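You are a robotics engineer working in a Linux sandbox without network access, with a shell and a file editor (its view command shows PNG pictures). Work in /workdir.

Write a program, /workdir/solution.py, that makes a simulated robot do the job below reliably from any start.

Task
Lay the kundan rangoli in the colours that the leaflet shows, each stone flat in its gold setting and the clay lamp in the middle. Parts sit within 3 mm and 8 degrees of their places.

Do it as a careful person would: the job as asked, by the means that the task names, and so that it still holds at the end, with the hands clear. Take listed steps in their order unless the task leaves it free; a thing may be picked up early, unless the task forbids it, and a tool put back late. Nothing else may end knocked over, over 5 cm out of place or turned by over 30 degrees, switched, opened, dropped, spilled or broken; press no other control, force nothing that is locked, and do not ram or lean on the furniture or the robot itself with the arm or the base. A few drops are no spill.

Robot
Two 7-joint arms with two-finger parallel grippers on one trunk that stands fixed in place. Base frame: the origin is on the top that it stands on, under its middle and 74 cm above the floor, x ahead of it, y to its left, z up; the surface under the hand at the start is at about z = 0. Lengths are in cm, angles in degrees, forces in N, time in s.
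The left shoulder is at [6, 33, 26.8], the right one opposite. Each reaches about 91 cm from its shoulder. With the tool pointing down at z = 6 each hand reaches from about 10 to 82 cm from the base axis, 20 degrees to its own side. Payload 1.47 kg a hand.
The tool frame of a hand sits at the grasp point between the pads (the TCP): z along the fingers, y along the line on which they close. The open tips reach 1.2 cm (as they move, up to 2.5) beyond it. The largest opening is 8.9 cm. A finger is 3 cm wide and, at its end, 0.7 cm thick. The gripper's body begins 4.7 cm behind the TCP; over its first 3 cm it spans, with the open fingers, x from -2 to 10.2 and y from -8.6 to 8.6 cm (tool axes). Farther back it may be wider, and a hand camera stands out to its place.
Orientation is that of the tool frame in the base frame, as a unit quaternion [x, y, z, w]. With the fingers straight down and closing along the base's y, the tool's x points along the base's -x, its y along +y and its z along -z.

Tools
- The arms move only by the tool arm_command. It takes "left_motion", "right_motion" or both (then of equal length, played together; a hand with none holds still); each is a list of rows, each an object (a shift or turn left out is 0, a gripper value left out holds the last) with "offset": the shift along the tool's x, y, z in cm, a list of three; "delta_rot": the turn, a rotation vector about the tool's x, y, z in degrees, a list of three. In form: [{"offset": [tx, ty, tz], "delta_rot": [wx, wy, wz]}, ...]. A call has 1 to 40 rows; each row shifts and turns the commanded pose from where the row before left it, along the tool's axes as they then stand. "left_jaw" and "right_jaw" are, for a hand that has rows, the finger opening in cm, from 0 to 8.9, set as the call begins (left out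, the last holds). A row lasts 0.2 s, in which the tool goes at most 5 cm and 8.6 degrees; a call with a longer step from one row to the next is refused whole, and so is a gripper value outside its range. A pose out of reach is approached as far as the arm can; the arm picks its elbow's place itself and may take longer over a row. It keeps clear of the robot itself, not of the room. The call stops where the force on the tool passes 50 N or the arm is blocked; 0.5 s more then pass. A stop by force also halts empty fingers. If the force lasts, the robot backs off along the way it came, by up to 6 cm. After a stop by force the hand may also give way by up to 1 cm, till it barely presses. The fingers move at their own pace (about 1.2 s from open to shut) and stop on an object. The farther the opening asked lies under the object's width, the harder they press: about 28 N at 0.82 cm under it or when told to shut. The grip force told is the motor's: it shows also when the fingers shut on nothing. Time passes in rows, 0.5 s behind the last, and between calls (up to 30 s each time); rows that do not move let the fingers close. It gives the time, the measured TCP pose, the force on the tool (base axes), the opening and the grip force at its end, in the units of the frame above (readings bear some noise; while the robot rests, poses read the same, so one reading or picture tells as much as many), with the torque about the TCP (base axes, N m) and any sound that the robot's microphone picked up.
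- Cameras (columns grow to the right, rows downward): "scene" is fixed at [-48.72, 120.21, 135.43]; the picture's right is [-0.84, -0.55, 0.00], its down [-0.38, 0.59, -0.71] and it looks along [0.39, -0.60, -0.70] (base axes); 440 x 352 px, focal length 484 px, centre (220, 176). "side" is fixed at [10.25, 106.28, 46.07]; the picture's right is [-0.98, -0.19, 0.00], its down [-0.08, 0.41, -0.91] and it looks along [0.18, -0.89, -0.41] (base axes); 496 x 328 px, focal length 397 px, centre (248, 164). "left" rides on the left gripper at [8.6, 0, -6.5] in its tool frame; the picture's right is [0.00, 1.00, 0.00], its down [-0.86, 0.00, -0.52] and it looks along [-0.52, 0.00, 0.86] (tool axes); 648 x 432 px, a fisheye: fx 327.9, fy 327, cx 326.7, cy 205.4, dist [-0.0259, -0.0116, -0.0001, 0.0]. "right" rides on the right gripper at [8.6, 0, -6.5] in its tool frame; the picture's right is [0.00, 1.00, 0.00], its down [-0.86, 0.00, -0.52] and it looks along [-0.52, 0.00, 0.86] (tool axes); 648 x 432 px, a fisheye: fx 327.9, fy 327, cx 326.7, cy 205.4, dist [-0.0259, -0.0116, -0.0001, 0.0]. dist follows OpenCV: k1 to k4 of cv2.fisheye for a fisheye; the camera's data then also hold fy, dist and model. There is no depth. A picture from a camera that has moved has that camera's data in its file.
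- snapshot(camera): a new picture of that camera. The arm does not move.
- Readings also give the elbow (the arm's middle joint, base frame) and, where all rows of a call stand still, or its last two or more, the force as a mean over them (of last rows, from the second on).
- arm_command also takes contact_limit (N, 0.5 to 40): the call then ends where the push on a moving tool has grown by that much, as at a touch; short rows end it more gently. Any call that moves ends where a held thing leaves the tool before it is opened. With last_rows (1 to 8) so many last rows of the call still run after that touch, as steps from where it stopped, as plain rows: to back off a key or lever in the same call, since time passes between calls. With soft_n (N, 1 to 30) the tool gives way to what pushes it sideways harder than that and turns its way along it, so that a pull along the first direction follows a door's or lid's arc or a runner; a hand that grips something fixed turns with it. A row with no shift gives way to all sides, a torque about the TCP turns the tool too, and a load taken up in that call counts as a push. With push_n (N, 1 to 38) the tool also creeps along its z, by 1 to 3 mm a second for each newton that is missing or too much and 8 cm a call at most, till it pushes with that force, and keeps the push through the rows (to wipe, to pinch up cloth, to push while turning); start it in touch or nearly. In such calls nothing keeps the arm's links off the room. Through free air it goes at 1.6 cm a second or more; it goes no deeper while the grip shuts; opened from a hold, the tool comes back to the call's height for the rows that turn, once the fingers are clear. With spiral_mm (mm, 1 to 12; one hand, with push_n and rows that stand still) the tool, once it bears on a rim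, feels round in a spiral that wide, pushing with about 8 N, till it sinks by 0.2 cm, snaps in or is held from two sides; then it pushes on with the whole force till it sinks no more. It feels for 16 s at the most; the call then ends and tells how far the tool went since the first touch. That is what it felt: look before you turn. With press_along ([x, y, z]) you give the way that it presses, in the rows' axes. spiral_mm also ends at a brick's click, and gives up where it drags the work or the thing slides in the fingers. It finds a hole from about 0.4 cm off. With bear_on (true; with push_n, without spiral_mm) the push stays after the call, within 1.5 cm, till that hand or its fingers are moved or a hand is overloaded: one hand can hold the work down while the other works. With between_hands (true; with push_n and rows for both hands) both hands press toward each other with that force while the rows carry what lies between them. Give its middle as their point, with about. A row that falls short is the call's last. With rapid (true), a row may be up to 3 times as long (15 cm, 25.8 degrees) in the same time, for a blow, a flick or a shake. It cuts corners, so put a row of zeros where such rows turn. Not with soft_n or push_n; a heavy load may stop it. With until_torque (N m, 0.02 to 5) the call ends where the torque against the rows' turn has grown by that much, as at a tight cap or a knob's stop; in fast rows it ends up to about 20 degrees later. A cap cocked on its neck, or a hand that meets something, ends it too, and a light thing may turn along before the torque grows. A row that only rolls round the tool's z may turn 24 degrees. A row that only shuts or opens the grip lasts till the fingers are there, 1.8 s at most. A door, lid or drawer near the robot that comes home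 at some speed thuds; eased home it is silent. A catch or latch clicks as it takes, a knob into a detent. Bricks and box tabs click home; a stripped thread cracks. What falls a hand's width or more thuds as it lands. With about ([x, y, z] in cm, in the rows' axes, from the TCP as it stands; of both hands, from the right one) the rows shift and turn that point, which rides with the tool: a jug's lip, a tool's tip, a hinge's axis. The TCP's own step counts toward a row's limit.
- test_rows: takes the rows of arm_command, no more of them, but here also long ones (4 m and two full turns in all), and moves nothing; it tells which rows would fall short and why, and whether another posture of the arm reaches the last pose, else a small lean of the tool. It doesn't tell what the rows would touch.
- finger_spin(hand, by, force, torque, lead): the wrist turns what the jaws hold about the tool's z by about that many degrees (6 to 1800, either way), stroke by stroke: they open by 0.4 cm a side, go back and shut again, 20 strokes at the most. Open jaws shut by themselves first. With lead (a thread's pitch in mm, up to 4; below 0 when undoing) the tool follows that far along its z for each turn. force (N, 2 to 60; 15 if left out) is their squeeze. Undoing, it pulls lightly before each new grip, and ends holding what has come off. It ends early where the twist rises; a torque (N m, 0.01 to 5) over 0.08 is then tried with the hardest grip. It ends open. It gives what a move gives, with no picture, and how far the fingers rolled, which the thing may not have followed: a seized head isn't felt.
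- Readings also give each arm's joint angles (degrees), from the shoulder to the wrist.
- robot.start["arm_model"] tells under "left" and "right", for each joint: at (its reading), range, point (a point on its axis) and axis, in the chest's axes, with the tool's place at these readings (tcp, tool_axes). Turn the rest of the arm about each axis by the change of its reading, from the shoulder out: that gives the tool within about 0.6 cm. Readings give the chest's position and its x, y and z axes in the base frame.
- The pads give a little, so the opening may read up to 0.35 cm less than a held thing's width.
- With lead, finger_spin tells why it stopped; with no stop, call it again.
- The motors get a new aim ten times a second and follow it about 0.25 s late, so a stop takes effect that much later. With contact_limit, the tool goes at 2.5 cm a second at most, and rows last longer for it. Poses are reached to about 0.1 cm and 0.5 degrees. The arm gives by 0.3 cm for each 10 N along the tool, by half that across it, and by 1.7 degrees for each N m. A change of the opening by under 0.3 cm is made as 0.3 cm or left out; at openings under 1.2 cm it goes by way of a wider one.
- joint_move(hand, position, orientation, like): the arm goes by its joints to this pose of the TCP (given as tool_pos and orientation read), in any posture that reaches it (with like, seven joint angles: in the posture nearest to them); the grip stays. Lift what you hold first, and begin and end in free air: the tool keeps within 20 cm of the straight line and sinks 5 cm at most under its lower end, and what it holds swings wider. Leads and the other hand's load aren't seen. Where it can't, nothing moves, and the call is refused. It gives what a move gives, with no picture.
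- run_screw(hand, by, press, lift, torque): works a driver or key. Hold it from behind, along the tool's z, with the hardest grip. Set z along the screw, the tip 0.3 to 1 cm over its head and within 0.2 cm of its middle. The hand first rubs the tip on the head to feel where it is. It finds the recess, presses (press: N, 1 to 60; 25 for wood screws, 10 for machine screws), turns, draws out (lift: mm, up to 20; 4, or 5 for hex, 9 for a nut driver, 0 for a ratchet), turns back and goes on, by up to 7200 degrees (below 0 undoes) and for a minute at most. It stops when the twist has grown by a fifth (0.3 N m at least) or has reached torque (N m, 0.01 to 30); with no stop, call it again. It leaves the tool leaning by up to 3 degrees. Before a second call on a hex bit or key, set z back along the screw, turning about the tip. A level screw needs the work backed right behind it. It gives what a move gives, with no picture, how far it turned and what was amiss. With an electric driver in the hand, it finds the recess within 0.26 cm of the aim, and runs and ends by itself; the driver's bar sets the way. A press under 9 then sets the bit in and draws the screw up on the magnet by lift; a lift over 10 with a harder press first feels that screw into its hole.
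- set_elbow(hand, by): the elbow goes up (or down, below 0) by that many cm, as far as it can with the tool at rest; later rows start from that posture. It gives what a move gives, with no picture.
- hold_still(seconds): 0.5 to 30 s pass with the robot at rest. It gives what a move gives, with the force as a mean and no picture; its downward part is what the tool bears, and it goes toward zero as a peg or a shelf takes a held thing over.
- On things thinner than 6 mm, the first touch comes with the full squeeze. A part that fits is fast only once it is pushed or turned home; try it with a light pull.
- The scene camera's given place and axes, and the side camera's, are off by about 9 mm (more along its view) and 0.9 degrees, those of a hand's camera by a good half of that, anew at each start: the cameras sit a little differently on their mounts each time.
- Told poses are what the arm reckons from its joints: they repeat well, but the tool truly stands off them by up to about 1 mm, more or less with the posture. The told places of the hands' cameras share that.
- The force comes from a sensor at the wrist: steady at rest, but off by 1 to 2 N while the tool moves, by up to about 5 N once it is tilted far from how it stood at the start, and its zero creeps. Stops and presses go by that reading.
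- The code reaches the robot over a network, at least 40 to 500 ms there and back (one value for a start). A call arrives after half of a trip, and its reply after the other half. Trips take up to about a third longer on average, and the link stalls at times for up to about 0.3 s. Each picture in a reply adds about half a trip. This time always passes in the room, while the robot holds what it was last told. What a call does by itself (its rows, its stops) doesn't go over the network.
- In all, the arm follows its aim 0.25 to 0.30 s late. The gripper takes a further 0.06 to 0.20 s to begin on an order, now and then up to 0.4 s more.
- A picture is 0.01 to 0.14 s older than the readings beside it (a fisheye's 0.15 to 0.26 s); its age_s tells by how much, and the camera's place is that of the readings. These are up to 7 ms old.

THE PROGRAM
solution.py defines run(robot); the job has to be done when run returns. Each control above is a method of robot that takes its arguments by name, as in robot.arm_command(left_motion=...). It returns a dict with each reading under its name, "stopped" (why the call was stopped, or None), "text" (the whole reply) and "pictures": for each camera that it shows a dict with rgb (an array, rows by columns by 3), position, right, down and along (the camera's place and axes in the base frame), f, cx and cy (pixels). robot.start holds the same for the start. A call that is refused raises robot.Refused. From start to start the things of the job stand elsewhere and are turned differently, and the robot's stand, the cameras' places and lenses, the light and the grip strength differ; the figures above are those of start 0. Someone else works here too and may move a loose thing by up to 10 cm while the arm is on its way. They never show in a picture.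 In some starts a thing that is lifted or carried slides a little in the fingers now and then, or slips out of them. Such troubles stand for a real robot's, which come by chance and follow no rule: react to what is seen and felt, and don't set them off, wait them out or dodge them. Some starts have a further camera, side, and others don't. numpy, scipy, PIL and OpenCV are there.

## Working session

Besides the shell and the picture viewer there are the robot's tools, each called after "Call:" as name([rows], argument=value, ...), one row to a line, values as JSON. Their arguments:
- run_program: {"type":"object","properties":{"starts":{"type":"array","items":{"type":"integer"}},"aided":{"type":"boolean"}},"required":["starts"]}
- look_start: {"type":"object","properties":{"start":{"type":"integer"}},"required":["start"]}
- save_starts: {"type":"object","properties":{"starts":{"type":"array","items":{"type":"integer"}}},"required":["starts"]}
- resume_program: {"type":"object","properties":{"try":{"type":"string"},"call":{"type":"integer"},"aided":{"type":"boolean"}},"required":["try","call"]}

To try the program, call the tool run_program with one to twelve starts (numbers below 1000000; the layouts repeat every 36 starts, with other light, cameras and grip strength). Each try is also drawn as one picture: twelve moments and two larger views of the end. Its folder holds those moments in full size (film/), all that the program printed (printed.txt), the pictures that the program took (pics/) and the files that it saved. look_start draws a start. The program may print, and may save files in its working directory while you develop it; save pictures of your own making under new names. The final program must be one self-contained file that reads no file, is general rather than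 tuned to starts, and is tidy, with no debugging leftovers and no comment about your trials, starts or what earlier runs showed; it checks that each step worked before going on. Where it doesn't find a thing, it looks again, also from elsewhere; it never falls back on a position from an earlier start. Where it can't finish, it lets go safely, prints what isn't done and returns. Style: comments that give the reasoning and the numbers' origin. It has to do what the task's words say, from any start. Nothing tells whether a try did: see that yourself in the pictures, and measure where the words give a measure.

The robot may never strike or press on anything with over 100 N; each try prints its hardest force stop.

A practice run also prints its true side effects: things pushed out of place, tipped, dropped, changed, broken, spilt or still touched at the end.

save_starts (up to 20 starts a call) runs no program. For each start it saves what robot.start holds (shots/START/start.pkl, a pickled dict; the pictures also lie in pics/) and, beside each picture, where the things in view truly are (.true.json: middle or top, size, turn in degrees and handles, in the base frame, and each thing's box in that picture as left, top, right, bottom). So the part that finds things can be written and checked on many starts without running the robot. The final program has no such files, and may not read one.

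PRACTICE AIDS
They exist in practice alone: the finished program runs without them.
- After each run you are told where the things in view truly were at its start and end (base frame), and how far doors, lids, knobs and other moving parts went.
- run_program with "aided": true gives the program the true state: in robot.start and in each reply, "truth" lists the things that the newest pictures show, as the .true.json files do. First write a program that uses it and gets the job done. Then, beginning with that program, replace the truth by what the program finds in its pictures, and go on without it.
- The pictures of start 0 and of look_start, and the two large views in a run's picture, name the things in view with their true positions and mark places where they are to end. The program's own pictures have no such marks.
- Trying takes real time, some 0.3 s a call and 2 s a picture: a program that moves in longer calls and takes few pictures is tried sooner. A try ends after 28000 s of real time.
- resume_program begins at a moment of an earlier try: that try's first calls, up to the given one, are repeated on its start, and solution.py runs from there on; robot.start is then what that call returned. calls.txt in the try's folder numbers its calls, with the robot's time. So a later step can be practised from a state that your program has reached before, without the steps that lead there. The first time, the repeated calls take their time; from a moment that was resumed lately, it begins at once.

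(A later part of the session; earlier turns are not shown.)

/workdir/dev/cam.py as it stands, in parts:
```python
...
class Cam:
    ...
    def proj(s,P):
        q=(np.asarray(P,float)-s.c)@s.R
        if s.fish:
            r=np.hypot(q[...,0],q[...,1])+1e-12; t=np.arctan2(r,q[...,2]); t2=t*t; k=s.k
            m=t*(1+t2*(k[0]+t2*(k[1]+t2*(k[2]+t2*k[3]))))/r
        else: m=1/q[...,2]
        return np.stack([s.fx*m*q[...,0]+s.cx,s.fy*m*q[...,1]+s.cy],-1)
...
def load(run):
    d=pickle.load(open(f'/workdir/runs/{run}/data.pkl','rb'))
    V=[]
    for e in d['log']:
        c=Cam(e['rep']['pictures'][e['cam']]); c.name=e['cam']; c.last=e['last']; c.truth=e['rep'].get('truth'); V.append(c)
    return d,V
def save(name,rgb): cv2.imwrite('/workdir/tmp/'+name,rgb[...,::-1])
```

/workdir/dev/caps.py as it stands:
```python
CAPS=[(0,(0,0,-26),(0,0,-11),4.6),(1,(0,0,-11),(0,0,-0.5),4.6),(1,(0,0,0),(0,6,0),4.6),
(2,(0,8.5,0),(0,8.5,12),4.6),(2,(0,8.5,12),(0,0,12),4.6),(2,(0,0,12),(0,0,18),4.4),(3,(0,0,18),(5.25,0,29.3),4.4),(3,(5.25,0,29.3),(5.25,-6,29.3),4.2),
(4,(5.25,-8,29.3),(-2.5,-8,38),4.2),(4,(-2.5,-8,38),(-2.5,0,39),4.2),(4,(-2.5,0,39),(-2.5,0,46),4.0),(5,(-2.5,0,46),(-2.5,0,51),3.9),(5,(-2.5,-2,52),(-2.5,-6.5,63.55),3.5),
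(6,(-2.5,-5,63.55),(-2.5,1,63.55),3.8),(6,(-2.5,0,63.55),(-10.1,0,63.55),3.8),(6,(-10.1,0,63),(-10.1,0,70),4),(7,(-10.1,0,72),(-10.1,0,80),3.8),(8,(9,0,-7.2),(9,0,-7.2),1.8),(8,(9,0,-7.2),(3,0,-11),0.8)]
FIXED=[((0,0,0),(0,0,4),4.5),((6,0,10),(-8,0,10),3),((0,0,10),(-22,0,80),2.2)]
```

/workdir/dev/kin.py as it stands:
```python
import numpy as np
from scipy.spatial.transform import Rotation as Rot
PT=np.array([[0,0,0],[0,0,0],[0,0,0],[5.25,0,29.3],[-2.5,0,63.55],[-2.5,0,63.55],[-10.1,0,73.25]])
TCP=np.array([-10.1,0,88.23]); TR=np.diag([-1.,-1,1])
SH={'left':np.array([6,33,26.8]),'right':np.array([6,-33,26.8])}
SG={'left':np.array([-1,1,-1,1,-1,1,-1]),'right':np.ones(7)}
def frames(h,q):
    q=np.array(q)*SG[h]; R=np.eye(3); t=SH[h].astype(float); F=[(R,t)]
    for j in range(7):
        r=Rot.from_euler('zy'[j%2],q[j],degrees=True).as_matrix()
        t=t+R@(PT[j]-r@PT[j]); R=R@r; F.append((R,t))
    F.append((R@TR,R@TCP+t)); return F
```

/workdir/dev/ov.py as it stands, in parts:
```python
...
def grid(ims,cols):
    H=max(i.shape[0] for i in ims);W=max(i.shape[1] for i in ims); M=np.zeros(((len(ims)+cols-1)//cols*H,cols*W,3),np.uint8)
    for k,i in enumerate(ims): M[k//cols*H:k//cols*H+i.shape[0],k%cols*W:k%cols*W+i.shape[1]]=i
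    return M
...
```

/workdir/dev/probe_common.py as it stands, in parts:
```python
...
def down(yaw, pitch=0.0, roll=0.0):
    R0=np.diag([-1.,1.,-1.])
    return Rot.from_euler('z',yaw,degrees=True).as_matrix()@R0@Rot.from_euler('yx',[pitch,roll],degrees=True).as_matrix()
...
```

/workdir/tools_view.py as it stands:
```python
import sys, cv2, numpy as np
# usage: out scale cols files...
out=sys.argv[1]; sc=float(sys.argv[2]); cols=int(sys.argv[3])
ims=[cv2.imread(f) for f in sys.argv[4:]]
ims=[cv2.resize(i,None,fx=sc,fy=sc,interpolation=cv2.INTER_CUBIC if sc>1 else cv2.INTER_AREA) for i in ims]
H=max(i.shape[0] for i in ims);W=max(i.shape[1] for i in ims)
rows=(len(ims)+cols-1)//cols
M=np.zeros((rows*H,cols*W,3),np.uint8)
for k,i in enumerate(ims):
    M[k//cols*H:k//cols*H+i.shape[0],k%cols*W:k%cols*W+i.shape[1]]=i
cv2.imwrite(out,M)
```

View /workdir/tmp/a.png

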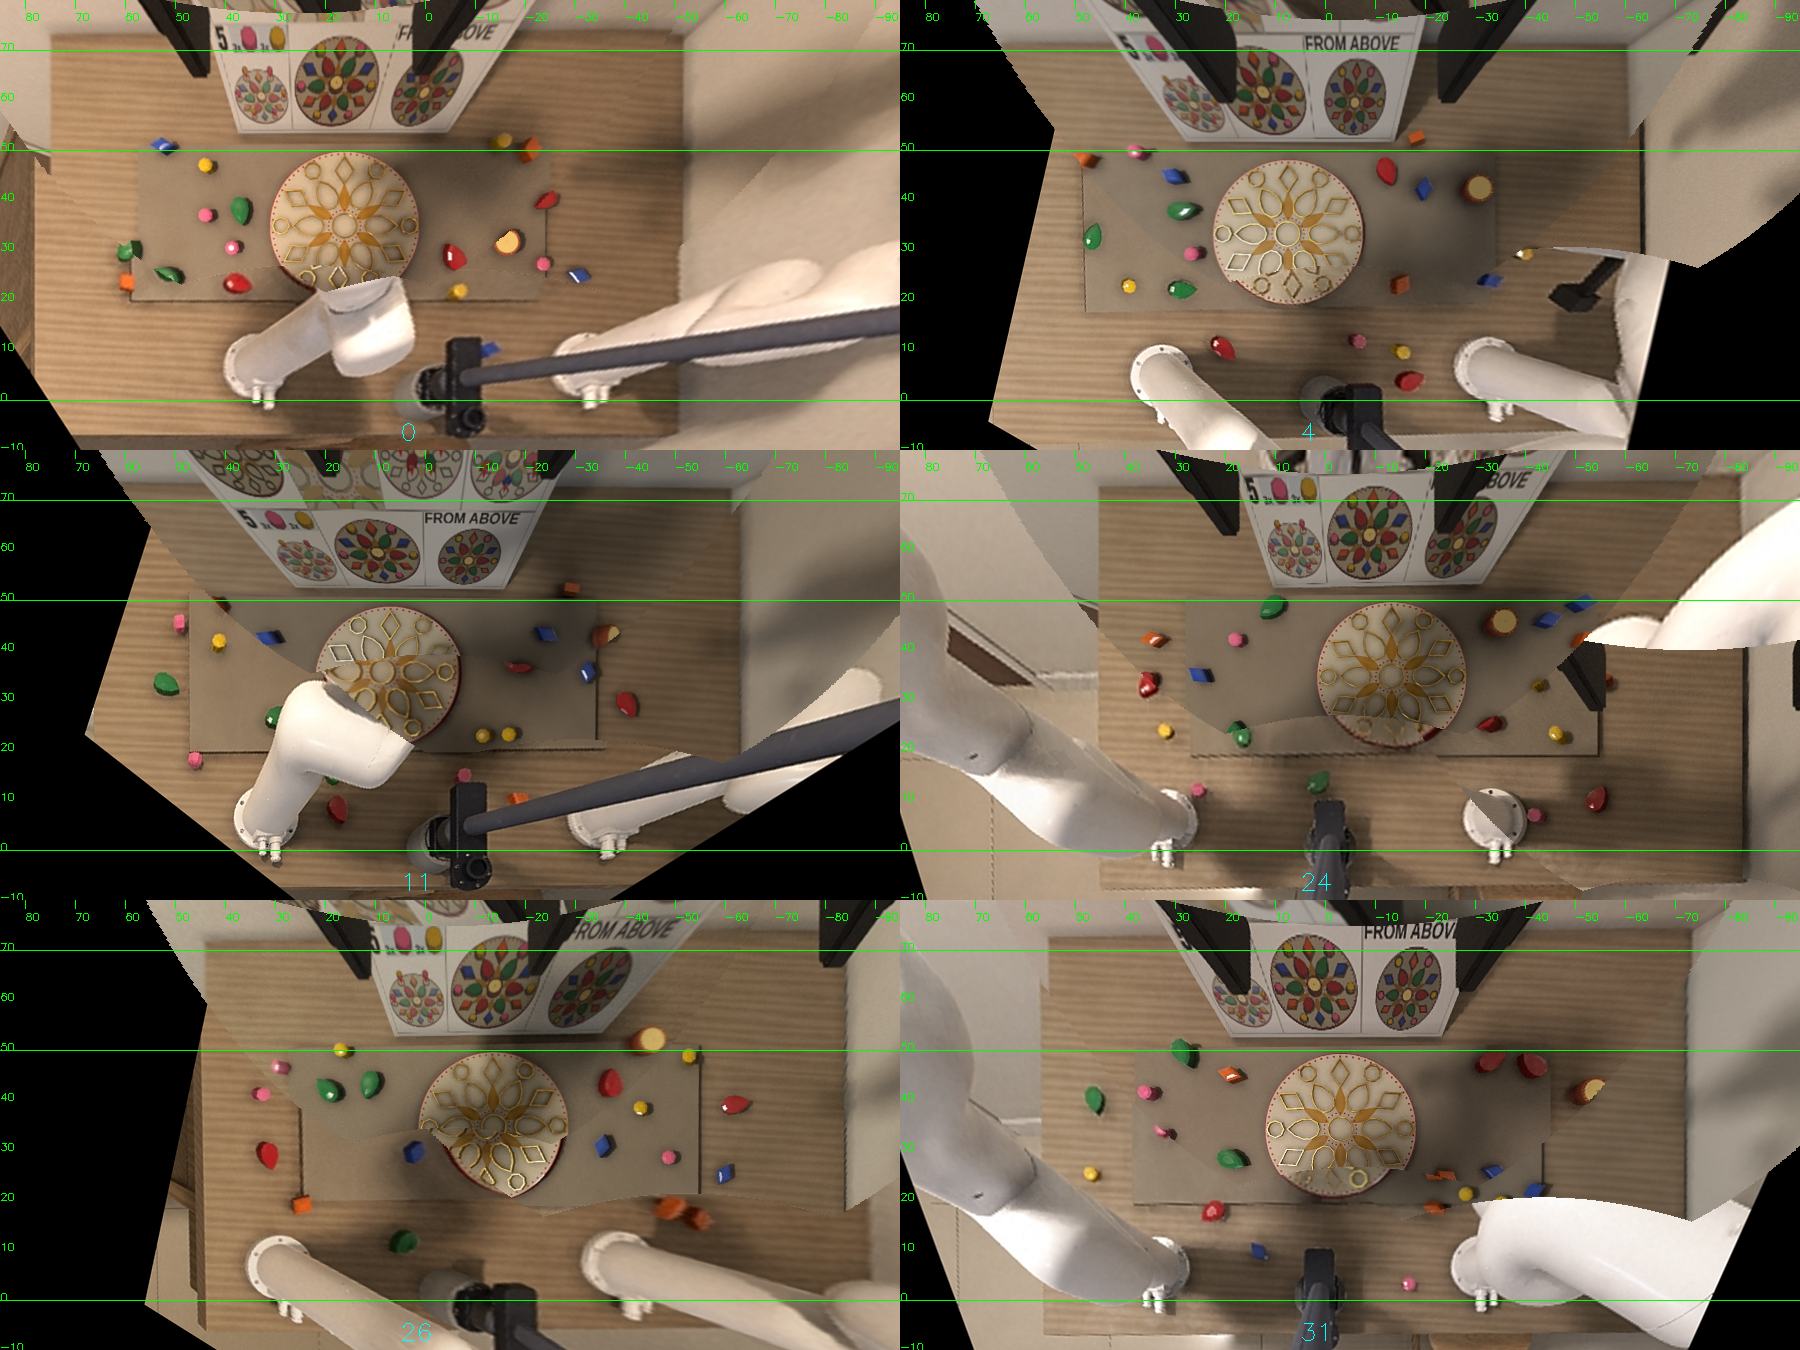

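```bash
cd /workdir
mkdir -p src; cat > src/p1_kin.py <<'E'
import numpy as np
import cv2
from scipy.optimize import least_squares
from scipy.spatial.transform import Rotation

HANDS = ("left", "right")
UP = np.array([0.0, 0.0, 1.0])


def unit(v):
    v = np.asarray(v, float)
    return v / np.linalg.norm(v, axis=-1, keepdims=True)


def turn(axis, degrees):
    """Rotation matrices about the x, y or z axis; degrees may be an array."""
    a = np.radians(np.asarray(degrees, float))
    i = "xyz".index(axis)
    j, k = (i + 1) % 3, (i + 2) % 3
    R = np.zeros(a.shape + (3, 3))
    R[..., i, i] = 1
    R[..., j, j] = R[..., k, k] = np.cos(a)
    R[..., k, j] = np.sin(a)
    R[..., j, k] = -np.sin(a)
    return R


def frame(R=np.eye(3), p=(0, 0, 0)):
    """4 x 4 poses from rotations and places; either may be a stack."""
    R, p = np.asarray(R, float), np.asarray(p, float)
    T = np.zeros(np.broadcast_shapes(R.shape[:-2], p.shape[:-1]) + (4, 4))
    T[..., :3, :3], T[..., :3, 3], T[..., 3, 3] = R, p, 1
    return T


def inverse(T):
    R = np.swapaxes(T[..., :3, :3], -1, -2)
    return frame(R, -(R @ T[..., :3, 3:])[..., 0])


def carry(T, points):
    """Points (n, 3) given in the frames T, in the frame that T is given in."""
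    return points @ np.swapaxes(T[..., :3, :3], -1, -2) + T[..., None, :3, 3]


def shifted(T, by):
    T = np.array(T)
    T[..., :3, 3] += by
    return T


def twist(x):
    """Pose from a shift (cm) and a rotation vector (degrees)."""
    return frame(Rotation.from_rotvec(x[3:6], degrees=True).as_matrix(), x[:3])


def angle_of(R):
    return np.degrees(np.arccos(np.clip((np.trace(R[..., :3, :3], axis1=-2, axis2=-1) - 1) / 2, -1, 1)))


def tilt_of(T):
    return np.degrees(np.arccos(np.clip(T[..., 2, 2], -1, 1)))


def wrap(degrees, period=360.0):
    return (degrees + period / 2) % period - period / 2


def pointing_down(p, yaw=0.0, pitch=0.0):
    """Tool pose with the fingers down. At yaw 0 the camera is on the robot's side; a positive
    pitch lowers the camera and turns its view toward the vertical."""
    return frame(turn("z", yaw) @ np.diag([-1.0, 1, -1]) @ turn("y", pitch), p)


# ---------------------------------------------------------------------------------------------
# Kinematics. The figures are arm_model's, turned back to all joints at zero (arm straight up),
# from the right shoulder. The left arm is the right one's mirror image at equal readings.
# ---------------------------------------------------------------------------------------------
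SHOULDER = np.array([6.0, -33.0, 26.8])
ELBOW = np.array([5.25, 0, 29.3])
WRIST = np.array([-2.5, 0, 63.55])
FLANGE = np.array([-10.1, 0, 73.25])
TOOL_AT_ZERO = frame(np.diag([-1.0, -1, 1]), [-10.1, 0, 88.23])
PIVOTS = [np.zeros(3)] * 3 + [ELBOW, WRIST, WRIST, FLANGE]
Q_MIN = np.array([-175.0, -116, -175, -3, -175, -95, -175])
Q_MAX = np.array([175.0, 118, 175, 181, 175, 178, 175])
MIRROR = np.diag([1.0, -1, 1, 1])


def mirrored(hand, T):
    return MIRROR @ T @ MIRROR if hand == "left" else T


def joint_frame(j, degrees):
    R = turn("zy"[j % 2], degrees)
    return frame(R, PIVOTS[j] - R @ PIVOTS[j])


def link_frames(q):
    """Frames of the right arm's column, its seven links and its tool, for readings (..., 7)."""
    q = np.asarray(q, float)
    frames = [frame(p=np.broadcast_to(SHOULDER, q.shape[:-1] + (3,)))]
    for j in range(7):
        frames.append(frames[-1] @ joint_frame(j, q[..., j]))
    return frames + [frames[-1] @ TOOL_AT_ZERO]


def tool_pose(hand, q):
    return mirrored(hand, link_frames(q)[-1])


def postures(hand, poses, step=10.0):
    """Joint angles that reach the tool poses (n, 4, 4), and the index of the pose of each.

    The last joint is stepped through its range. That fixes the wrist; its distance from the
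    shoulder fixes the elbow, and the arm's swivel follows from joints 5 and 6 being square."""
    q7 = np.arange(-170.0, 170.1, step)
    link6 = (mirrored(hand, poses) @ inverse(TOOL_AT_ZERO))[:, None] @ joint_frame(6, -q7)
    index = np.repeat(np.arange(len(poses)), len(q7))
    q7, link6 = np.tile(q7, len(poses)), link6.reshape(-1, 4, 4)
    reach = link6[:, :3, :3] @ WRIST + link6[:, :3, 3] - SHOULDER
    upper, fore = np.linalg.norm(ELBOW), np.linalg.norm(WRIST - ELBOW)
    bend = ((reach ** 2).sum(1) - upper ** 2 - fore ** 2) / (2 * upper * fore)
    straight = np.arctan2(ELBOW[0], ELBOW[2]) - np.arctan2(*(WRIST - ELBOW)[::2])
    q4 = np.degrees(np.arccos(np.clip(bend, -1, 1)) + straight)
    R4 = turn("y", q4)
    line, line0 = unit(reach), unit(ELBOW + R4 @ (WRIST - ELBOW))
    square0 = np.cross([0, 1.0, 0], line0)
    axis6 = link6[:, :3, 1]
    along = (axis6 * line).sum(1)
    across = np.sqrt(np.maximum(1 - along ** 2, 1e-9))
    e1 = (axis6 - along[:, None] * line) / across[:, None]
    cos = -along * (R4[:, :, 2] * line0).sum(1) / (across * (R4[:, :, 2] * square0).sum(1))
    exists = (np.abs(bend) < 1) & (np.abs(cos) < 1)
    sin = np.sqrt(np.maximum(1 - cos ** 2, 0))
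    found = []
    for swivel in (1, -1):
        square = cos[:, None] * e1 + swivel * sin[:, None] * np.cross(line, e1)
        R3 = (np.stack([line, square, np.cross(line, square)], 2)
              @ np.stack([line0, square0, np.cross(line0, square0)], 1))
        R56 = np.swapaxes(R3 @ R4, 1, 2) @ link6[:, :3, :3]
        q5 = np.degrees(np.arctan2(-R56[:, 0, 1], R56[:, 1, 1]))
        q6 = np.degrees(np.arctan2(-R56[:, 2, 0], R56[:, 2, 2]))
        for s in (1, -1):
            q1 = np.degrees(np.arctan2(s * R3[:, 1, 2], s * R3[:, 0, 2]))
            q3 = np.degrees(np.arctan2(s * R3[:, 2, 1], -s * R3[:, 2, 0]))
            found.append(np.stack([q1, s * tilt_of(R3), q3, q4, q5, q6, q7], 1))
    q = np.concatenate(found)
    keep = np.tile(exists, 4) & (joint_slack(q) > 0)
    return q[keep], np.tile(index, 4)[keep]


def joint_slack(q):
    return np.minimum(q - Q_MIN, Q_MAX - q).min(-1)


def follow(hand, q, poses):
    """Where the joints (n, 7) go when the tool moves on to poses close by with the least joint
    motion, as it does under arm_command. Also returns how far (cm) each pose is missed."""
    goal, q = mirrored(hand, poses), np.array(q, float)
    lever = 20.0  # cm of miss that one radian of turn counts for
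    for _ in range(7):
        frames = link_frames(q)
        tool = frames[-1]
        spin = Rotation.from_matrix(goal[..., :3, :3] @ np.swapaxes(tool[..., :3, :3], -1, -2))
        miss = np.concatenate([goal[..., :3, 3] - tool[..., :3, 3], lever * spin.as_rotvec()], -1)
        size = np.linalg.norm(miss, axis=-1)
        if size.max() < 0.02:
            break
        columns = []
        for j in range(7):
            axis = frames[j][..., :3, 2 - j % 2]
            arm = tool[..., :3, 3] - carry(frames[j], PIVOTS[j][None])[..., 0, :]
            columns.append(np.concatenate([np.cross(axis, arm), lever * axis], -1))
        J = np.stack(columns, -1)
        Jt = np.swapaxes(J, -1, -2)
        miss *= np.minimum(1, 4 / np.maximum(size, 1e-9))[..., None]
        q += np.degrees(Jt @ np.linalg.solve(J @ Jt + 0.3 * np.eye(6), miss[..., None]))[..., 0]
    return q, size
E
cat > dev/t1.py <<'E'
exec(open('/workdir/src/p1_kin.py').read())
import pickle,time
np.set_printoptions(suppress=True,precision=1,linewidth=150)
d=pickle.load(open('/workdir/runs/004_start0/data.pkl','rb'))
reps=[d['start']]+[e['last'] for e in d['log']]
prev=None
for r in reps[:18]:
    h='left'; T=frame(Rotation.from_quat(r[h+'_orientation']).as_matrix(),r[h+'_tool_pos']); q=np.array(r[h+'_joint angles'])
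    Tf=tool_pose(h,q); t=time.time(); Q,i=postures(h,T[None],2); e=np.abs(tool_pose(h,Q)-T).max()
    s=''
    if prev is not None:
        qq,T0=prev; dv=Rotation.from_matrix(T0[:3,:3].T@T[:3,:3]).as_rotvec()
        for f in np.linspace(0,1,15)[1:]:
            qq,_=follow(h,qq,frame(T0[:3,:3]@Rotation.from_rotvec(dv*f).as_matrix(),T0[:3,3]*(1-f)+T[:3,3]*f))
        s=qq-q
    print(np.round(Tf[:3,3]-T[:3,3],2).tolist(),len(Q),'%.0e'%e,np.abs(Q-q).max(1).min().round(1),q,s)
    prev=q,T
E
python3 dev/t1.py
```

```text
[-0.01, 0.04, -0.03] 267 1e-13 0.3 [  74.7  -41.8  -44.6  129.5  -28.    83.8 -138.2] 
[0.02, 0.02, 0.01] 236 1e-13 1.1 [  80.6  -33.1  -44.   143.4  -25.    64.1 -126.6] [ 0.9 -0.4 -0.7 -0.1 -0.5  0.3  0.5]
[-0.04, -0.01, -0.05] 227 9e-14 1.1 [  69.3  -42.5  -28.6  159.1  -48.8   51.  -106.6] [-0.5  0.1  0.4  0.1  0.2 -0.3 -0.3]
[0.03, -0.01, 0.04] 228 6e-14 0.5 [  83.4  -23.8  -52.6  151.1  -26.3   46.6 -128.2] [ 0.8 -0.5 -0.9  0.  -0.7  0.1  0.5]
[0.05, -0.01, 0.05] 254 1e-13 1.4 [ 69.6 -28.4 -34.5 143.8 -17.8  61.5 -72.7] [ 0.1 -0.1 -0.1  0.1 -0.1  0.   0.1]
[0.02, 0.01, -0.01] 235 4e-14 0.1 [ 57.8 -25.4 -24.  144.1 -11.8  60.  -18. ] [ 0.2 -0.2 -0.2  0.1 -0.1 -0.1  0.1]
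[0.01, 0.02, -0.02] 247 7e-14 3.2 [ 67.6 -21.1 -22.  141.5 -29.3  67.9 -59.1] [-0.4  0.1  0.4 -0.   0.2 -0.1 -0.1]
[0.02, 0.01, 0.05] 237 9e-14 1.4 [  80.3  -33.1  -44.   143.5  -24.8   63.7 -127.1] [-0.9  0.5  0.7  0.1  0.8 -0.4 -0.6]
[0.03, 0.01, 0.02] 235 9e-14 6.5 [  98.7  -46.2  -56.9  141.4  -39.1   72.9 -174.8] [-5.6  5.4  3.4  0.6  5.1 -3.7 -4.4]
[0.02, 0.02, 0.02] 241 8e-14 199.4 [ 149.3 -115.7  -44.3  134.8  -77.1  139.7 -175.2] [-44.9  62.7 -15.1   6.1  32.4 -62.  -28.5]
[-0.03, -0.06, -0.01] 237 6e-14 199.5 [ 149.5 -115.5  -44.4  134.8  -76.9  139.7 -175.4] [-0.  -0.1  0.1 -0.  -0.   0.1 -0.1]
[0.01, -0.01, -0.01] 237 4e-14 199.7 [ 149.6 -115.3  -44.3  134.8  -76.7  139.7 -175.7] [ 0.  -0.1  0.1 -0.   0.   0.1 -0. ]
[-0.01, -0.02, 0.0] 241 7e-14 183.3 [ 139.2 -115.7  -55.5  142.7  -79.3  131.3 -175.3] [ 6.3 -7.2  5.  -0.3 -3.   8.3  1.5]
[0.01, -0.02, -0.05] 236 4e-14 7.6 [116.6 -93.8 -81.  158.  -83.   97.3 -85.1] [  5.8 -30.5   2.7  -0.1 -11.   28.9   0.7]
[0.04, 0.03, -0.01] 249 5e-14 2.0 [  75.5  -96.4  -68.7  153.   -73.7  105.3 -130.5] [ 2.1 -5.2  0.8 -0.2 -1.8  5.   1.3]
[0.01, 0.01, -0.03] 235 6e-14 1.5 [  76.3  -97.4  -81.4  152.   -85.8  100.7 -131.9] [ 0.1 -0.2  0.1  0.1 -0.1  0.2  0. ]
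[-0.02, 0.02, -0.01] 249 9e-14 6.4 [  56.7  -96.4  -80.2  164.7  -82.    98.6 -138.7] [ 0.8 -4.1 -0.2 -0.1 -1.3  3.8  0.5]
[-0.0, 0.07, 0.02] 167 5e-14 12.7 [  85.9  -91.2  -83.6  119.1  -88.3   96.5 -155.1] [ 0.2 -0.4  0.2 -0.  -0.2  0.5  0.1]
```

```bash
cd /workdir/dev; cat > m5.py <<'E'
from ov import *
from scipy.optimize import least_squares
import copy
d,V=load('004_start0'); p=np.load('/workdir/tmp/p004.npy')
def adj(v,p):
    c=copy.copy(v); c.c=v.c+v.R@p[6:9]; c.R=v.R@Rot.from_rotvec(p[9:12],degrees=True).as_matrix(); return c
cams=[adj(Cam(d['start']['pictures']['left']),p),adj(V[1],p),adj(V[5],p),adj(V[7],p)]
def rect(cam,x0,slope,res=14):
    U,W=np.meshgrid(np.arange(42,-8,-1/res),np.arange(33,-2,-1/res)); a=np.radians(slope)
    P=np.stack([x0+W*np.cos(a),U,W*np.sin(a)],-1); uv=cam.proj(P).astype(np.float32)
    g=cv2.remap(cam.rgb,uv[...,0],uv[...,1],cv2.INTER_CUBIC); return g
best=[]
for x0 in np.arange(52,55,.2):
  for sl in np.arange(50,70,1):
    a,b=[rect(c,x0,sl,5).astype(np.float32)[100:160,25:225] for c in cams[:2]]
    m=(a.max(2)>70)&(b.max(2)>70)
    a,b=[(i-cv2.GaussianBlur(i,(0,0),3))[m].ravel() for i in (a,b)]
    best.append((np.corrcoef(a,b)[0,1],x0,sl))
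best.sort(reverse=True); print(best[:3])
save('a.png',grid([rect(c,*best[0][1:]) for c in cams[:2]],2))
# mast pole from fixed cameras
E
python3 m5.py
```

```text
[(np.float64(0.8726991453356204), np.float64(53.000000000000014), np.int64(61)), (np.float64(0.8720740223703619), np.float64(52.80000000000001), np.int64(60)), (np.float64(0.8626379076018428), np.float64(52.80000000000001), np.int64(59))]
```

View /workdir/tmp/a.png

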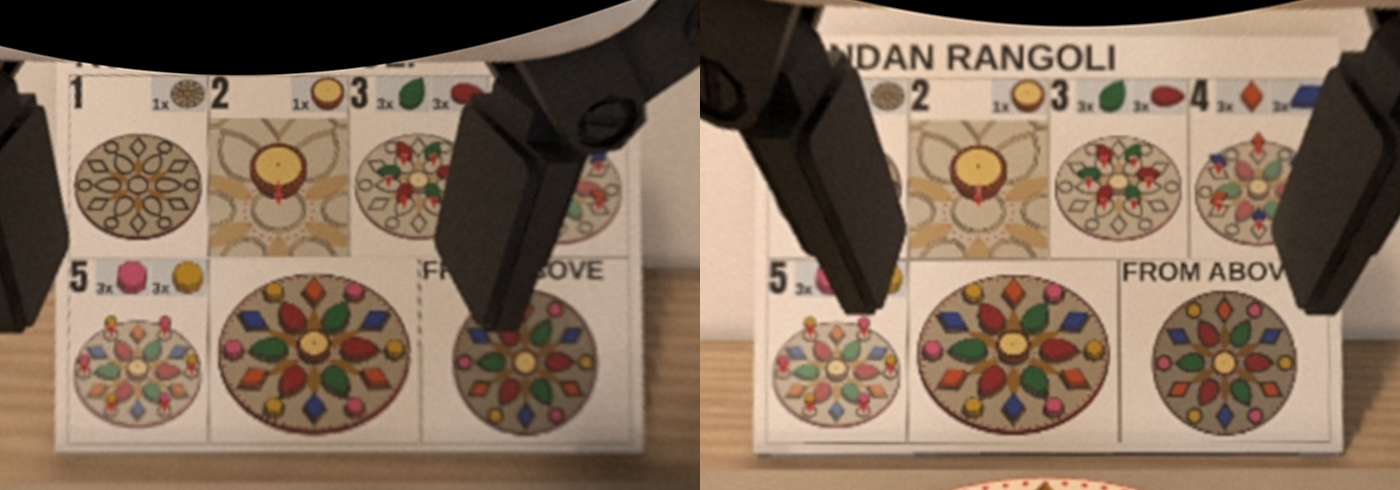

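```bash
cd /workdir
cat > src/p2_room.py <<'E'


# ---------------------------------------------------------------------------------------------
# Shapes of the robot and the room, as balls and distance functions. The robot keeps clear only
# of itself, and the wall on the right is within reach of the elbow.
# ---------------------------------------------------------------------------------------------
def balls(capsules, spacing=0.8):
    """Rows (x, y, z, radius) along capsules (end, end, radius), spaced by a share of the radius."""
    rows = []
    for a, b, r in capsules:
        n = int(np.ceil(np.linalg.norm(np.subtract(b, a)) / (spacing * r))) + 1
        rows += [(*p, r) for p in np.linspace(a, b, n)]
    return np.array(rows)


# Outlines of the links as the cameras show them, in the frame of the arm straight up.
LINK_BALLS = [balls(c) for c in (
    [((0, 0, -24), (0, 0, -12), 4.7)],
    [((0, 0, -8.5), (0, 0, 0), 4.7), ((0, 3.5, 0), (0, 6, 0), 4.8)],
    [((0, 8.5, 0), (0, 8.5, 12), 4.8), ((0, 5, 12), (0, 0, 12), 4.8), ((0, 0, 15), (0, 0, 18), 4.5)],
    [((1.5, 0, 21), (5.25, 0, 29.3), 4.5), ((5.25, -3, 29.3), (5.25, -6, 29.3), 4.4)],
    [((5.25, -8, 29.3), (-2.5, -8, 39), 4.3), ((-2.5, -4, 39), (-2.5, 0, 39.5), 4.4),
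     ((-2.5, 0, 43), (-2.5, 0, 46), 4.1)],
    [((-2.5, 0, 49), (-2.5, 0, 51), 4.0), ((-2.5, -3, 54), (-2.5, -6.5, 63.55), 3.7)],
    [((-2.5, -3.5, 63.55), (-2.5, 2, 63.55), 4.0), ((-6, 0, 63.55), (-6, 0, 63.55), 4.0),
     ((-10.1, 0, 62), (-10.1, 0, 71), 4.1)],
)]
LINK_OF_BALL = np.concatenate([[k] * len(b) for k, b in enumerate(LINK_BALLS)])
LINK_RADII = np.concatenate([b[:, 3] for b in LINK_BALLS])
# The camera mast between the arms: foot, bracket, pole.
MAST_BALLS = balls([((0, 0, 0), (0, 0, 5), 4.5), ((6, 0, 10), (-8, 0, 10), 3.0),
                    ((0, 0, 12), (-17, 0, 80), 2.5), ((-12, 0, 92), (0, 0, 100), 7.0)])
WIDEST = 8.9
FINGER_WIDTH = 3.0


def tip_reach(opening):
    """How far the finger tips stand beyond the TCP: they swing on 5.5 cm links."""
    return 2.5 - 5.5 + np.sqrt(5.5 ** 2 - (opening / 2 - 0.9) ** 2)


def hand_balls(opening):
    """The gripper behind its fingers' ends, in the tool frame."""
    y, z = opening / 2, tip_reach(opening)
    parts = [((0, 0, -9), (0, 0, -15), 4.2), ((-4.2, 0, -9), (-4.2, 0, -12), 1.8),
             ((9, 0, -7.0), (9, 0, -7.0), 2.0), ((7.5, 0, -8.2), (3, 0, -11), 1.0)]
    for s in (1, -1):
        parts += [((0, s * 2.5, -6.7), (0, s * 3.5, -9), 2.4),
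                  ((0, s * (y + 1.2), z - 5.0), (0, s * (y + 2.6), z - 6.5), 1.6),
                  ((0, s * (y + 2.6), z - 6.5), (0, s * 4.5, -9), 1.6)]
        parts += [((x, s * (y + 0.5), z - 0.8), (x, s * (y + 0.7), z - 4), 0.9) for x in (-0.8, 0.8)]
    return balls(parts, 1.0)


def arm_points(hand, q):
    """Centres of the link balls, and the tool's pose, in the base frame."""
    frames = link_frames(q)
    points = np.concatenate([carry(T, b[:, :3]) for T, b in zip(frames, LINK_BALLS)], -2)
    return points * ([1, -1, 1] if hand == "left" else 1), mirrored(hand, frames[-1])


def gaps(points, radii, others, other_radii):
    """Smallest gap from each ball (..., n) to the other balls (..., m)."""
    square = ((points ** 2).sum(-1)[..., None] + (others ** 2).sum(-1)[..., None, :]
              - 2 * points @ np.swapaxes(others, -1, -2))
    return (np.sqrt(np.maximum(square, 0)) - other_radii).min(-1) - radii


def outside(excess):
    """Distance to a box or wedge, from the distances to its faces (last axis)."""
    return np.linalg.norm(np.maximum(excess, 0), axis=-1) + np.minimum(excess.max(-1), 0)


LEAFLET_SLOPE = np.radians(60.0)
LEAFLET_SIZE = (42.0, 29.7)  # A3
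MAT_TOP = 0.9


class Room:
    """What stands fast. Everything in it is square to the robot's base."""

    def __init__(self, right_wall, front_wall, leaflet_foot, mat):
        self.right_wall, self.front_wall = right_wall, front_wall
        self.leaflet_foot = leaflet_foot  # x, y of the middle of the sheet's lower edge
        self.mat = mat                    # x from, x to, y from, y to

    def to_walls(self, P):
        return np.minimum(P[..., 1] - self.right_wall, self.front_wall - P[..., 0])

    def to_leaflet(self, P):
        """The sheet and the prop behind it, taken as one wedge up to the wall."""
        x, y, z = P[..., 0] - self.leaflet_foot[0], P[..., 1] - self.leaflet_foot[1], P[..., 2]
        face = np.maximum(z * np.cos(LEAFLET_SLOPE) - x * np.sin(LEAFLET_SLOPE),
                          z - LEAFLET_SIZE[1] * np.sin(LEAFLET_SLOPE) - 0.5)
        return outside(np.stack([face, np.abs(y) - LEAFLET_SIZE[0] / 2], -1))

    def to_mat(self, P):
        x0, x1, y0, y1 = self.mat
        return outside(np.stack([np.abs(P[..., 0] - (x0 + x1) / 2) - (x1 - x0) / 2,
                                 np.abs(P[..., 1] - (y0 + y1) / 2) - (y1 - y0) / 2,
                                 P[..., 2] - MAT_TOP], -1))


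OVER_PARTS = 5.5  # no part reaches higher, not even the lamp's wick on the plate


class Space:
    """Clearance of one arm while the other stands still. Each figure has its safety margin taken
    off, so that anything over 0 is free."""

    def __init__(self, room, hand, other_q, opening):
        self.room, self.hand = room, hand
        self.gripper = hand_balls(opening)
        points, tool = arm_points("left" if hand == "right" else "right", other_q)
        wide = hand_balls(WIDEST)
        self.others = np.vstack([points, carry(tool, wide[:, :3])])
        self.other_radii = np.concatenate([LINK_RADII, wide[:, 3]])

    def of_hand(self, tools):
        P, r = carry(tools, self.gripper[:, :3]), self.gripper[:, 3]
        return np.minimum.reduce([
            self.room.to_walls(P) - r - 2.0, self.room.to_leaflet(P) - r - 0.7,
            gaps(P, r, MAST_BALLS[:, :3], MAST_BALLS[:, 3]) - 0.7,
            gaps(P, r, self.others, self.other_radii) - 1.5]).min(-1)

    def of_arm(self, q, travelling=False):
        """With travelling, the whole hand also has to pass over whatever lies on the table."""
        points, tools = arm_points(self.hand, q)
        P, r = points[..., LINK_OF_BALL > 0, :], LINK_RADII[LINK_OF_BALL > 0]
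        room = np.minimum.reduce([
            self.room.to_walls(P) - r - 3.0, self.room.to_leaflet(P) - r - 2.0,
            P[..., 2] - r - OVER_PARTS, gaps(P, r, MAST_BALLS[:, :3], MAST_BALLS[:, 3]) - 2.0,
            gaps(P, r, self.others, self.other_radii) - 3.0]).min(-1)
        grip, grip_r = carry(tools, self.gripper[:, :3]), self.gripper[:, 3]

        def links(a, b):
            pick = (LINK_OF_BALL >= a) & (LINK_OF_BALL <= b)
            return points[..., pick, :], LINK_RADII[pick]
        own = np.minimum.reduce([gaps(*links(5, 6), *links(0, 2)).min(-1) - 0.5,
                                 gaps(*links(4, 4), *links(0, 1)).min(-1) - 0.5,
                                 gaps(grip, grip_r, *links(0, 4)).min(-1) - 0.7])
        free = np.minimum.reduce([room, own, self.of_hand(tools)])
        if travelling:
            free = np.minimum(free, (grip[..., 2] - grip_r).min(-1) - OVER_PARTS)
        return free

    def passable(self, a, b, floor=0.0):
        steps = int(np.ceil((np.abs(b - a) * JOINT_LEVERS).sum() / 120)) + 2
        return self.of_arm(np.linspace(a, b, steps), True).min() >= floor

    def route(self, start, goal, rng):
        """Postures to go through, straight if possible, else by two trees grown toward each other."""
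        # An end that is itself inside a margin may be left or reached at that clearance.
        floor = min(0.0, self.of_arm(np.array([start, goal]), True).min() - 0.2)
        if self.passable(start, goal, floor):
            return [goal]
        trees = [[[start]], [[goal]]]
        for attempt in range(600):
            grown, other = trees[attempt % 2], trees[1 - attempt % 2]
            spread = 15 + attempt / 6
            aim = start + rng.random() * (goal - start) + rng.normal(0, spread, 7)
            branch = min(grown, key=lambda path: effort(path[-1], aim))
            step = branch[-1] + (aim - branch[-1]) * min(1, 60 / effort(branch[-1], aim))
            step = np.clip(step, Q_MIN + 4, Q_MAX - 4)
            if not self.passable(branch[-1], step, floor):
                continue
            grown.append(branch + [step])
            meeting = min(other, key=lambda path: effort(path[-1], step))
            if self.passable(step, meeting[-1], floor):
                path = grown[-1] + meeting[::-1]
                return self.shortened(path if attempt % 2 == 0 else path[::-1], floor)
        return None

    def shortened(self, path, floor):
        kept, i = [], 0
        while i < len(path) - 1:
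            i = next(j for j in range(len(path) - 1, i, -1)
                     if j == i + 1 or self.passable(path[i], path[j], floor))
            kept.append(path[i])
        return kept


# How far (cm) each joint is from the farthest thing that it swings, roughly.
JOINT_LEVERS = np.array([60.0, 60, 50, 50, 28, 28, 10])


def effort(a, b):
    return np.sqrt((((b - a) * JOINT_LEVERS / 60) ** 2).sum(-1))


def awkwardness(q):
    """Cost of a posture: best with the elbow up, the wrist straight and no joint near its end."""
    elbow_height = np.cos(np.radians(q[..., 1]))
    return (25 * (1 - elbow_height) + np.abs(q[..., 2]) / 8 + np.abs(q[..., 4]) / 8
            + 2 * np.maximum(15 - joint_slack(q), 0))
E
cat > dev/probe2.py <<'E'

import time,pickle
class Bot:
    def __init__(s,robot,room):
        s.r=robot; s.last=robot.start; s.log=[]; s.room=room; s.rng=np.random.default_rng(0); s.cmd={h:s.pose(h) for h in HANDS}
    def pose(s,h): return frame(Rotation.from_quat(s.last[h+'_orientation']).as_matrix(),s.last[h+'_tool_pos'])
    def q(s,h): return np.array(s.last[h+'_joint angles'])
    def space(s,h): return Space(s.room,h,s.q('left' if h=='right' else 'right'),s.last[h+'_grip_width'])
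    def note(s,rep):
        s.last=rep
        for l in rep['text'].split('\n'):
            if 'leant' in l or 'stopped' in l: print('   !!',l)
    def travel(s,h,T):
        sp=s.space(h); Q,_=postures(h,T[None],4); c=sp.of_arm(Q); ok=c>0
        if not ok.any(): print('no posture',T[:3,3],c.max() if len(c) else None); return False
        Q=Q[ok]; q=Q[np.argmin(awkwardness(Q)+0.2*effort(s.q(h),Q)+3*np.maximum(3-c[ok],0))]
        return s.travel_q(h,q)
    def travel_q(s,h,q):
        t=time.time(); path=s.space(h).route(s.q(h),q,s.rng)
        if path is None: print('no route'); return False
        for p in path:
            T=tool_pose(h,p); c0=s.last['clock']; dq=np.abs(p-s.q(h)).max()
            try: s.note(s.r.joint_move(hand=h,position=T[:3,3].tolist(),orientation=Rotation.from_matrix(T[:3,:3]).as_quat().tolist(),like=p.tolist()))
            except s.r.Refused as e: print('refused',e,np.round(p)); return False
            s.cmd[h]=T
            print('jm',h,np.round(T[:3,3],1),len(path),'dq %.0f'%dq,'dt %.1f'%(s.last['clock']-c0),'qerr %.1f'%np.abs(s.q(h)-p).max(),'perr',np.round(s.pose(h)[:3,3]-T[:3,3],2),'%.2f'%angle_of(inverse(T)@s.pose(h)),'real %.1f'%(time.time()-t))
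        return True
    def rows(s,A,B,step=4.0,ang=8.0):
        rv=Rotation.from_matrix(A[:3,:3].T@B[:3,:3]).as_rotvec(degrees=True); d=B[:3,3]-A[:3,3]
        n=int(max(1,np.ceil(np.linalg.norm(d)/step),np.ceil(np.linalg.norm(rv)/ang))); out=[];R=A[:3,:3]
        for i in range(n):
            out.append({'offset':(R.T@d/n).tolist(),'delta_rot':(rv/n).tolist()}); R=R@Rotation.from_rotvec(rv/n,degrees=True).as_matrix()
        return out
    def line(s,h,T,jaw=None,step=4.0,still=0,**kw):
        if jaw is not None: kw[h+'_jaw']=jaw
        s.note(s.r.arm_command(**{h+'_motion':s.rows(s.cmd[h],T,step)+[{'offset':[0,0,0]}]*still},**kw))
        s.cmd[h]=T if s.last['stopped'] is None else s.pose(h)
        print('line',h,np.round(T[:3,3],2),'perr',np.round(s.pose(h)[:3,3]-T[:3,3],2),'%.2f'%angle_of(inverse(T)@s.pose(h)),s.last[h+'_grip_width'],s.last[h+'_wrist_force'],s.last['stopped'])
    def snap(s,c,tag='',wait=0.5):
        if wait: s.note(s.r.hold_still(seconds=wait))
        rep=s.r.snapshot(camera=c)
        s.log.append({'cam':c,'tag':tag,'rep':dict(rep),'last':{k:v for k,v in s.last.items() if k!='pictures'}})
    def save(s): pickle.dump({'start':s.r.start,'log':s.log},open('data.pkl','wb'))
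def aimed(target,dist,yaw,pitch,off=0):
    T=pointing_down([0,0,0],yaw,pitch); a=np.radians(31.2+off)
    return shifted(T,np.array(target)-T[:3,:3]@(np.array([8.6,0,-6.5])+dist*np.array([-np.sin(a),0,np.cos(a)])))
E
cat src/p1_kin.py src/p2_room.py dev/probe2.py > solution.py; cat >> solution.py <<'E'
def run(robot):
    b=Bot(robot,Room(-52,73,(53.2,17),(19.5,50.3,-23.5,57.5)))
    P=[34.5,17,1.9]
    b.travel('right',pointing_down([35,-30,25],0))
    for k,(y,pi,d) in enumerate([(0,10,25),(70,0,22),(-70,10,20),(150,15,22),(0,-15,22)]):
        if b.travel('left',aimed(P,d,y,pi)):
            if k<3: b.snap('left','early',0)
            b.snap('left','plate')
    for tag,X in (('drop',[37.3,37.1,1.9]),('oct',[30.3,38.6,1.9]),('oct2',[46.2,43.7,1.9]),('dia',[50.1,52.1,1.9])):
        for y,pi,off in [(0,0,0),(60,-15,10),(-60,-15,10),(130,-15,10),(-130,20,-10),(20,-30,10)]:
            if b.travel('left',aimed(X,16,y,pi,off)): b.snap('left',tag)
    # finger tip reach: touch the mat
    b.travel('left',pointing_down([44,50,10],90))
    for w in (8.9,6.5,4.5,3.3,2.5,0):
        b.line('left',pointing_down([41,53,5],90),jaw=w,still=6)
        b.line('left',pointing_down([41,53,1.5],90),step=0.15,contact_limit=3); b.note(robot.hold_still(seconds=0.5)); print('TOUCH',w,b.last['left_grip_width'],b.last['left_tool_pos'],b.last['left_wrist_force'])
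        b.line('left',pointing_down([41,53,5],90))
    b.line('left',pointing_down([41,53,12],90),jaw=8.9)
    b.travel('left',pointing_down([30,50,25],0))
    for k,(y,pi,d) in enumerate([(0,10,25),(70,0,22),(-50,10,20),(150,15,22),(30,-15,22)]):
        if b.travel('right',aimed(P,d,y,pi)): b.snap('right','plate')
    for y,pi,off in [(0,0,0),(60,-15,10),(-60,-15,10),(130,-15,10),(-130,20,-10),(90,-30,15),(0,31,0)]:
        if b.travel('right',aimed([31,-15.5,2],16,y,pi,off)): b.snap('right','lamp')
    b.travel('right',aimed([35,22,20],28,90,-45))
    for yaw in (0,90):
        b.travel('left',pointing_down([35,22,12],yaw))
        for w in (8.9,3.3):
            b.line('left',b.cmd['left'],jaw=w,still=6); b.snap('right','hand'); b.snap('left','self')
    b.snap('side'); b.snap('scene')
    b.save()
E
```

```text
(no output)
```

Call:
run_program(starts=[0])

```text
start 0: the program ran to its end; ended at 402 s after 193 calls; force stops 0; side effects: none; picture: runs/005_start0/film.png
truly, at the start (base frame, cm): drop stone middle [28.4, -4.1, 1.9], turned 23.0 degrees; drop stone middle [24.8, 51.5, 1.9], turned 56.0 degrees; drop stone middle [39.3, -23.0, 1.9], turned 114.0 degrees; drop stone middle [29.2, 58.9, 1.6], turned -22.0 degrees; drop stone middle [21.6, 37.3, 1.9], turned -111.0 degrees; drop stone middle [37.3, 37.1, 1.9], turned -171.0 degrees; diamond stone middle [24.5, -30.7, 1.0], turned 73.0 degrees; diamond stone middle [15.1, 8.3, 1.0], turned 11.0 degrees; diamond stone middle [9.1, -13.4, 1.0], turned -102.0 degrees; diamond stone middle [22.2, 59.1, 1.4], turned -154.0 degrees; diamond stone middle [50.1, 52.1, 1.9], turned -91.0 degrees; diamond stone middle [49.0, -18.6, 1.9], turned -1.0 degrees; octagon stone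 middle [50.6, -13.2, 1.9], turned 147.0 degrees; octagon stone middle [26.8, -23.1, 1.9], turned 26.0 degrees; octagon stone middle [46.2, 43.7, 1.9], turned -38.0 degrees; octagon stone middle [30.3, 38.6, 1.9], turned -98.0 degrees
truly, at the end (base frame, cm): drop stone middle [28.4, -4.1, 1.9], turned 23.0 degrees; drop stone middle [24.8, 51.5, 1.9], turned 56.0 degrees; drop stone middle [29.2, 58.9, 1.6], turned -22.0 degrees; drop stone middle [21.6, 37.3, 1.9], turned -111.0 degrees; drop stone middle [37.3, 37.1, 1.9], turned -171.0 degrees; diamond stone middle [24.5, -30.7, 1.0], turned 73.0 degrees; diamond stone middle [15.1, 8.3, 1.0], turned 11.0 degrees; diamond stone middle [9.1, -13.4, 1.0], turned -102.0 degrees; diamond stone middle [22.2, 59.1, 1.4], turned -153.0 degrees; diamond stone middle [50.1, 52.1, 1.9], turned -91.0 degrees; octagon stone middle [27.3, -17.6, 1.9], turned 47.0 degrees; octagon stone middle [46.2, 43.7, 1.9], turned -38.0 degrees; octagon stone middle [26.8, 33.7, 1.9], turned -99.0 degrees; octagon stone middle [20.1, -6.4, 1.9], turned 0.0 degrees; octagon stone middle [36.6, 43.7, 1.9], turned -28.0 degrees; clay lamp middle [31.1, -15.7, 2.1], turned 172.0 degrees
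 the tool got
line left [41.  53.   1.5] perr [-0.02  0.02  1.92] 0.11 0.0 [0.2, -0.3, 0.7] stopped in row 13 (left hand): the force on the tool changed by as much as was asked; the commanded pose now lies on the row's line, as far along as the tool got
TOUCH 0 0.0 [40.98, 53.02, 3.42] [0.3, -0.3, 0.6]
line left [41. 53.  5.] perr [ 0.03 -0.09  0.  ] 0.35 0.0 [0.3, -0.3, 0.6] None
line left [41. 53. 12.] perr [-0.02 -0.07 -0.03] 0.14 4.76 [0.2, -0.6, 0.1] None
jm left [30. 50. 25.] 1 dq 265 dt 6.4 qerr 1.2 perr [ 0.01 -0.04 -0.02] 0.16 real 2.7
jm right [32.8 17.  17.3] 1 dq 280 dt 6.7 qerr 2.2 perr [-0.02 -0.01 -0.01] 0.26 real 2.8
jm right [33.5 14.4 14.2] 1 dq 283 dt 7.4 qerr 0.2 perr [ 0.03 -0.02 -0.01] 0.12 real 2.9
jm right [34.6 16.9 12.7] 1 dq 244 dt 6.6 qerr 3.7 perr [ 0.02  0.03 -0.01] 0.31 real 2.4
jm right [34.1 17.2 14.5] 1 dq 187 dt 5.4 qerr 0.4 perr [-0.04 -0.01 -0.04] 0.40 real 1.9
jm right [29.4 14.1 13.1] 1 dq 236 dt 6.5 qerr 3.7 perr [0.04 0.03 0.01] 0.13 real 2.4
jm right [ 31.3 -15.5   9.2] 1 dq 35 dt 2.5 qerr 0.8 perr [ 0.04 -0.07 -0.02] 0.43 real 0.8
jm right [ 29.3 -18.4   6.8] 1 dq 155 dt 4.9 qerr 4.4 perr [-0.05 -0.05 -0.01] 0.15 real 1.7
jm right [ 29.3 -12.6   6.8] 1 dq 133 dt 4.5 qerr 2.7 perr [-0.04 -0.04  0.  ] 0.08 real 1.7
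jm right [33.4  6.4 23.5] 2 dq 70 dt 3.3 qerr 0.9 perr [0.01 0.08 0.07] 0.17 real 1.1
jm right [ 33.1 -18.    6.8] 2 dq 37 dt 2.0 qerr 1.6 perr [-0.01 -0.05  0.01] 0.34 real 2.0
jm right [ 27.4 -19.7   8.9] 1 dq 168 dt 5.1 qerr 3.2 perr [-0.02  0.01 -0.02] 0.18 real 1.9
jm right [ 32.8 -19.9  12.9] 2 dq 34 dt 2.7 qerr 6.9 perr [ 0.   -0.02 -0.06] 0.21 real 0.9
jm right [ 31.  -20.3   4.5] 2 dq 169 dt 4.5 qerr 1.2 perr [0.07 0.   0.01] 0.16 real 3.6
jm right [11.5  9.5 13.3] 2 dq 124 dt 4.2 qerr 2.0 perr [-0.05 -0.04  0.  ] 0.17 real 2.7
jm right [ 35.  -15.5   8. ] 2 dq 80 dt 2.9 qerr 0.5 perr [ 0.02 -0.09  0.01] 0.28 real 3.8
jm right [35.   5.5 28.2] 1 dq 252 dt 6.7 qerr 2.8 perr [ 0.04 -0.03  0.04] 0.28 real 2.6
jm left [35. 22. 12.] 1 dq 303 dt 7.1 qerr 2.6 perr [ 0.06 -0.05 -0.01] 0.16 real 2.9
line left [35. 22. 12.] perr [ 0.07 -0.04 -0.  ] 0.11 8.86 [-0.1, -0.1, 0.6] None
line left [35. 22. 12.] perr [ 0.07 -0.04 -0.01] 0.11 3.29 [-0.1, -0.2, 0.7] None
jm left [35. 22. 12.] 1 dq 87 dt 3.6 qerr 0.5 perr [ 0.06 -0.04  0.04] 0.23 real 1.2
line left [35. 22. 12.] perr [ 0.06 -0.04  0.03] 0.24 8.89 [-0.2, -0.3, 0.4] None
line left [35. 22. 12.] perr [ 0.06 -0.04  0.02] 0.24 3.33 [-0.1, -0.3, 0.4] None
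```

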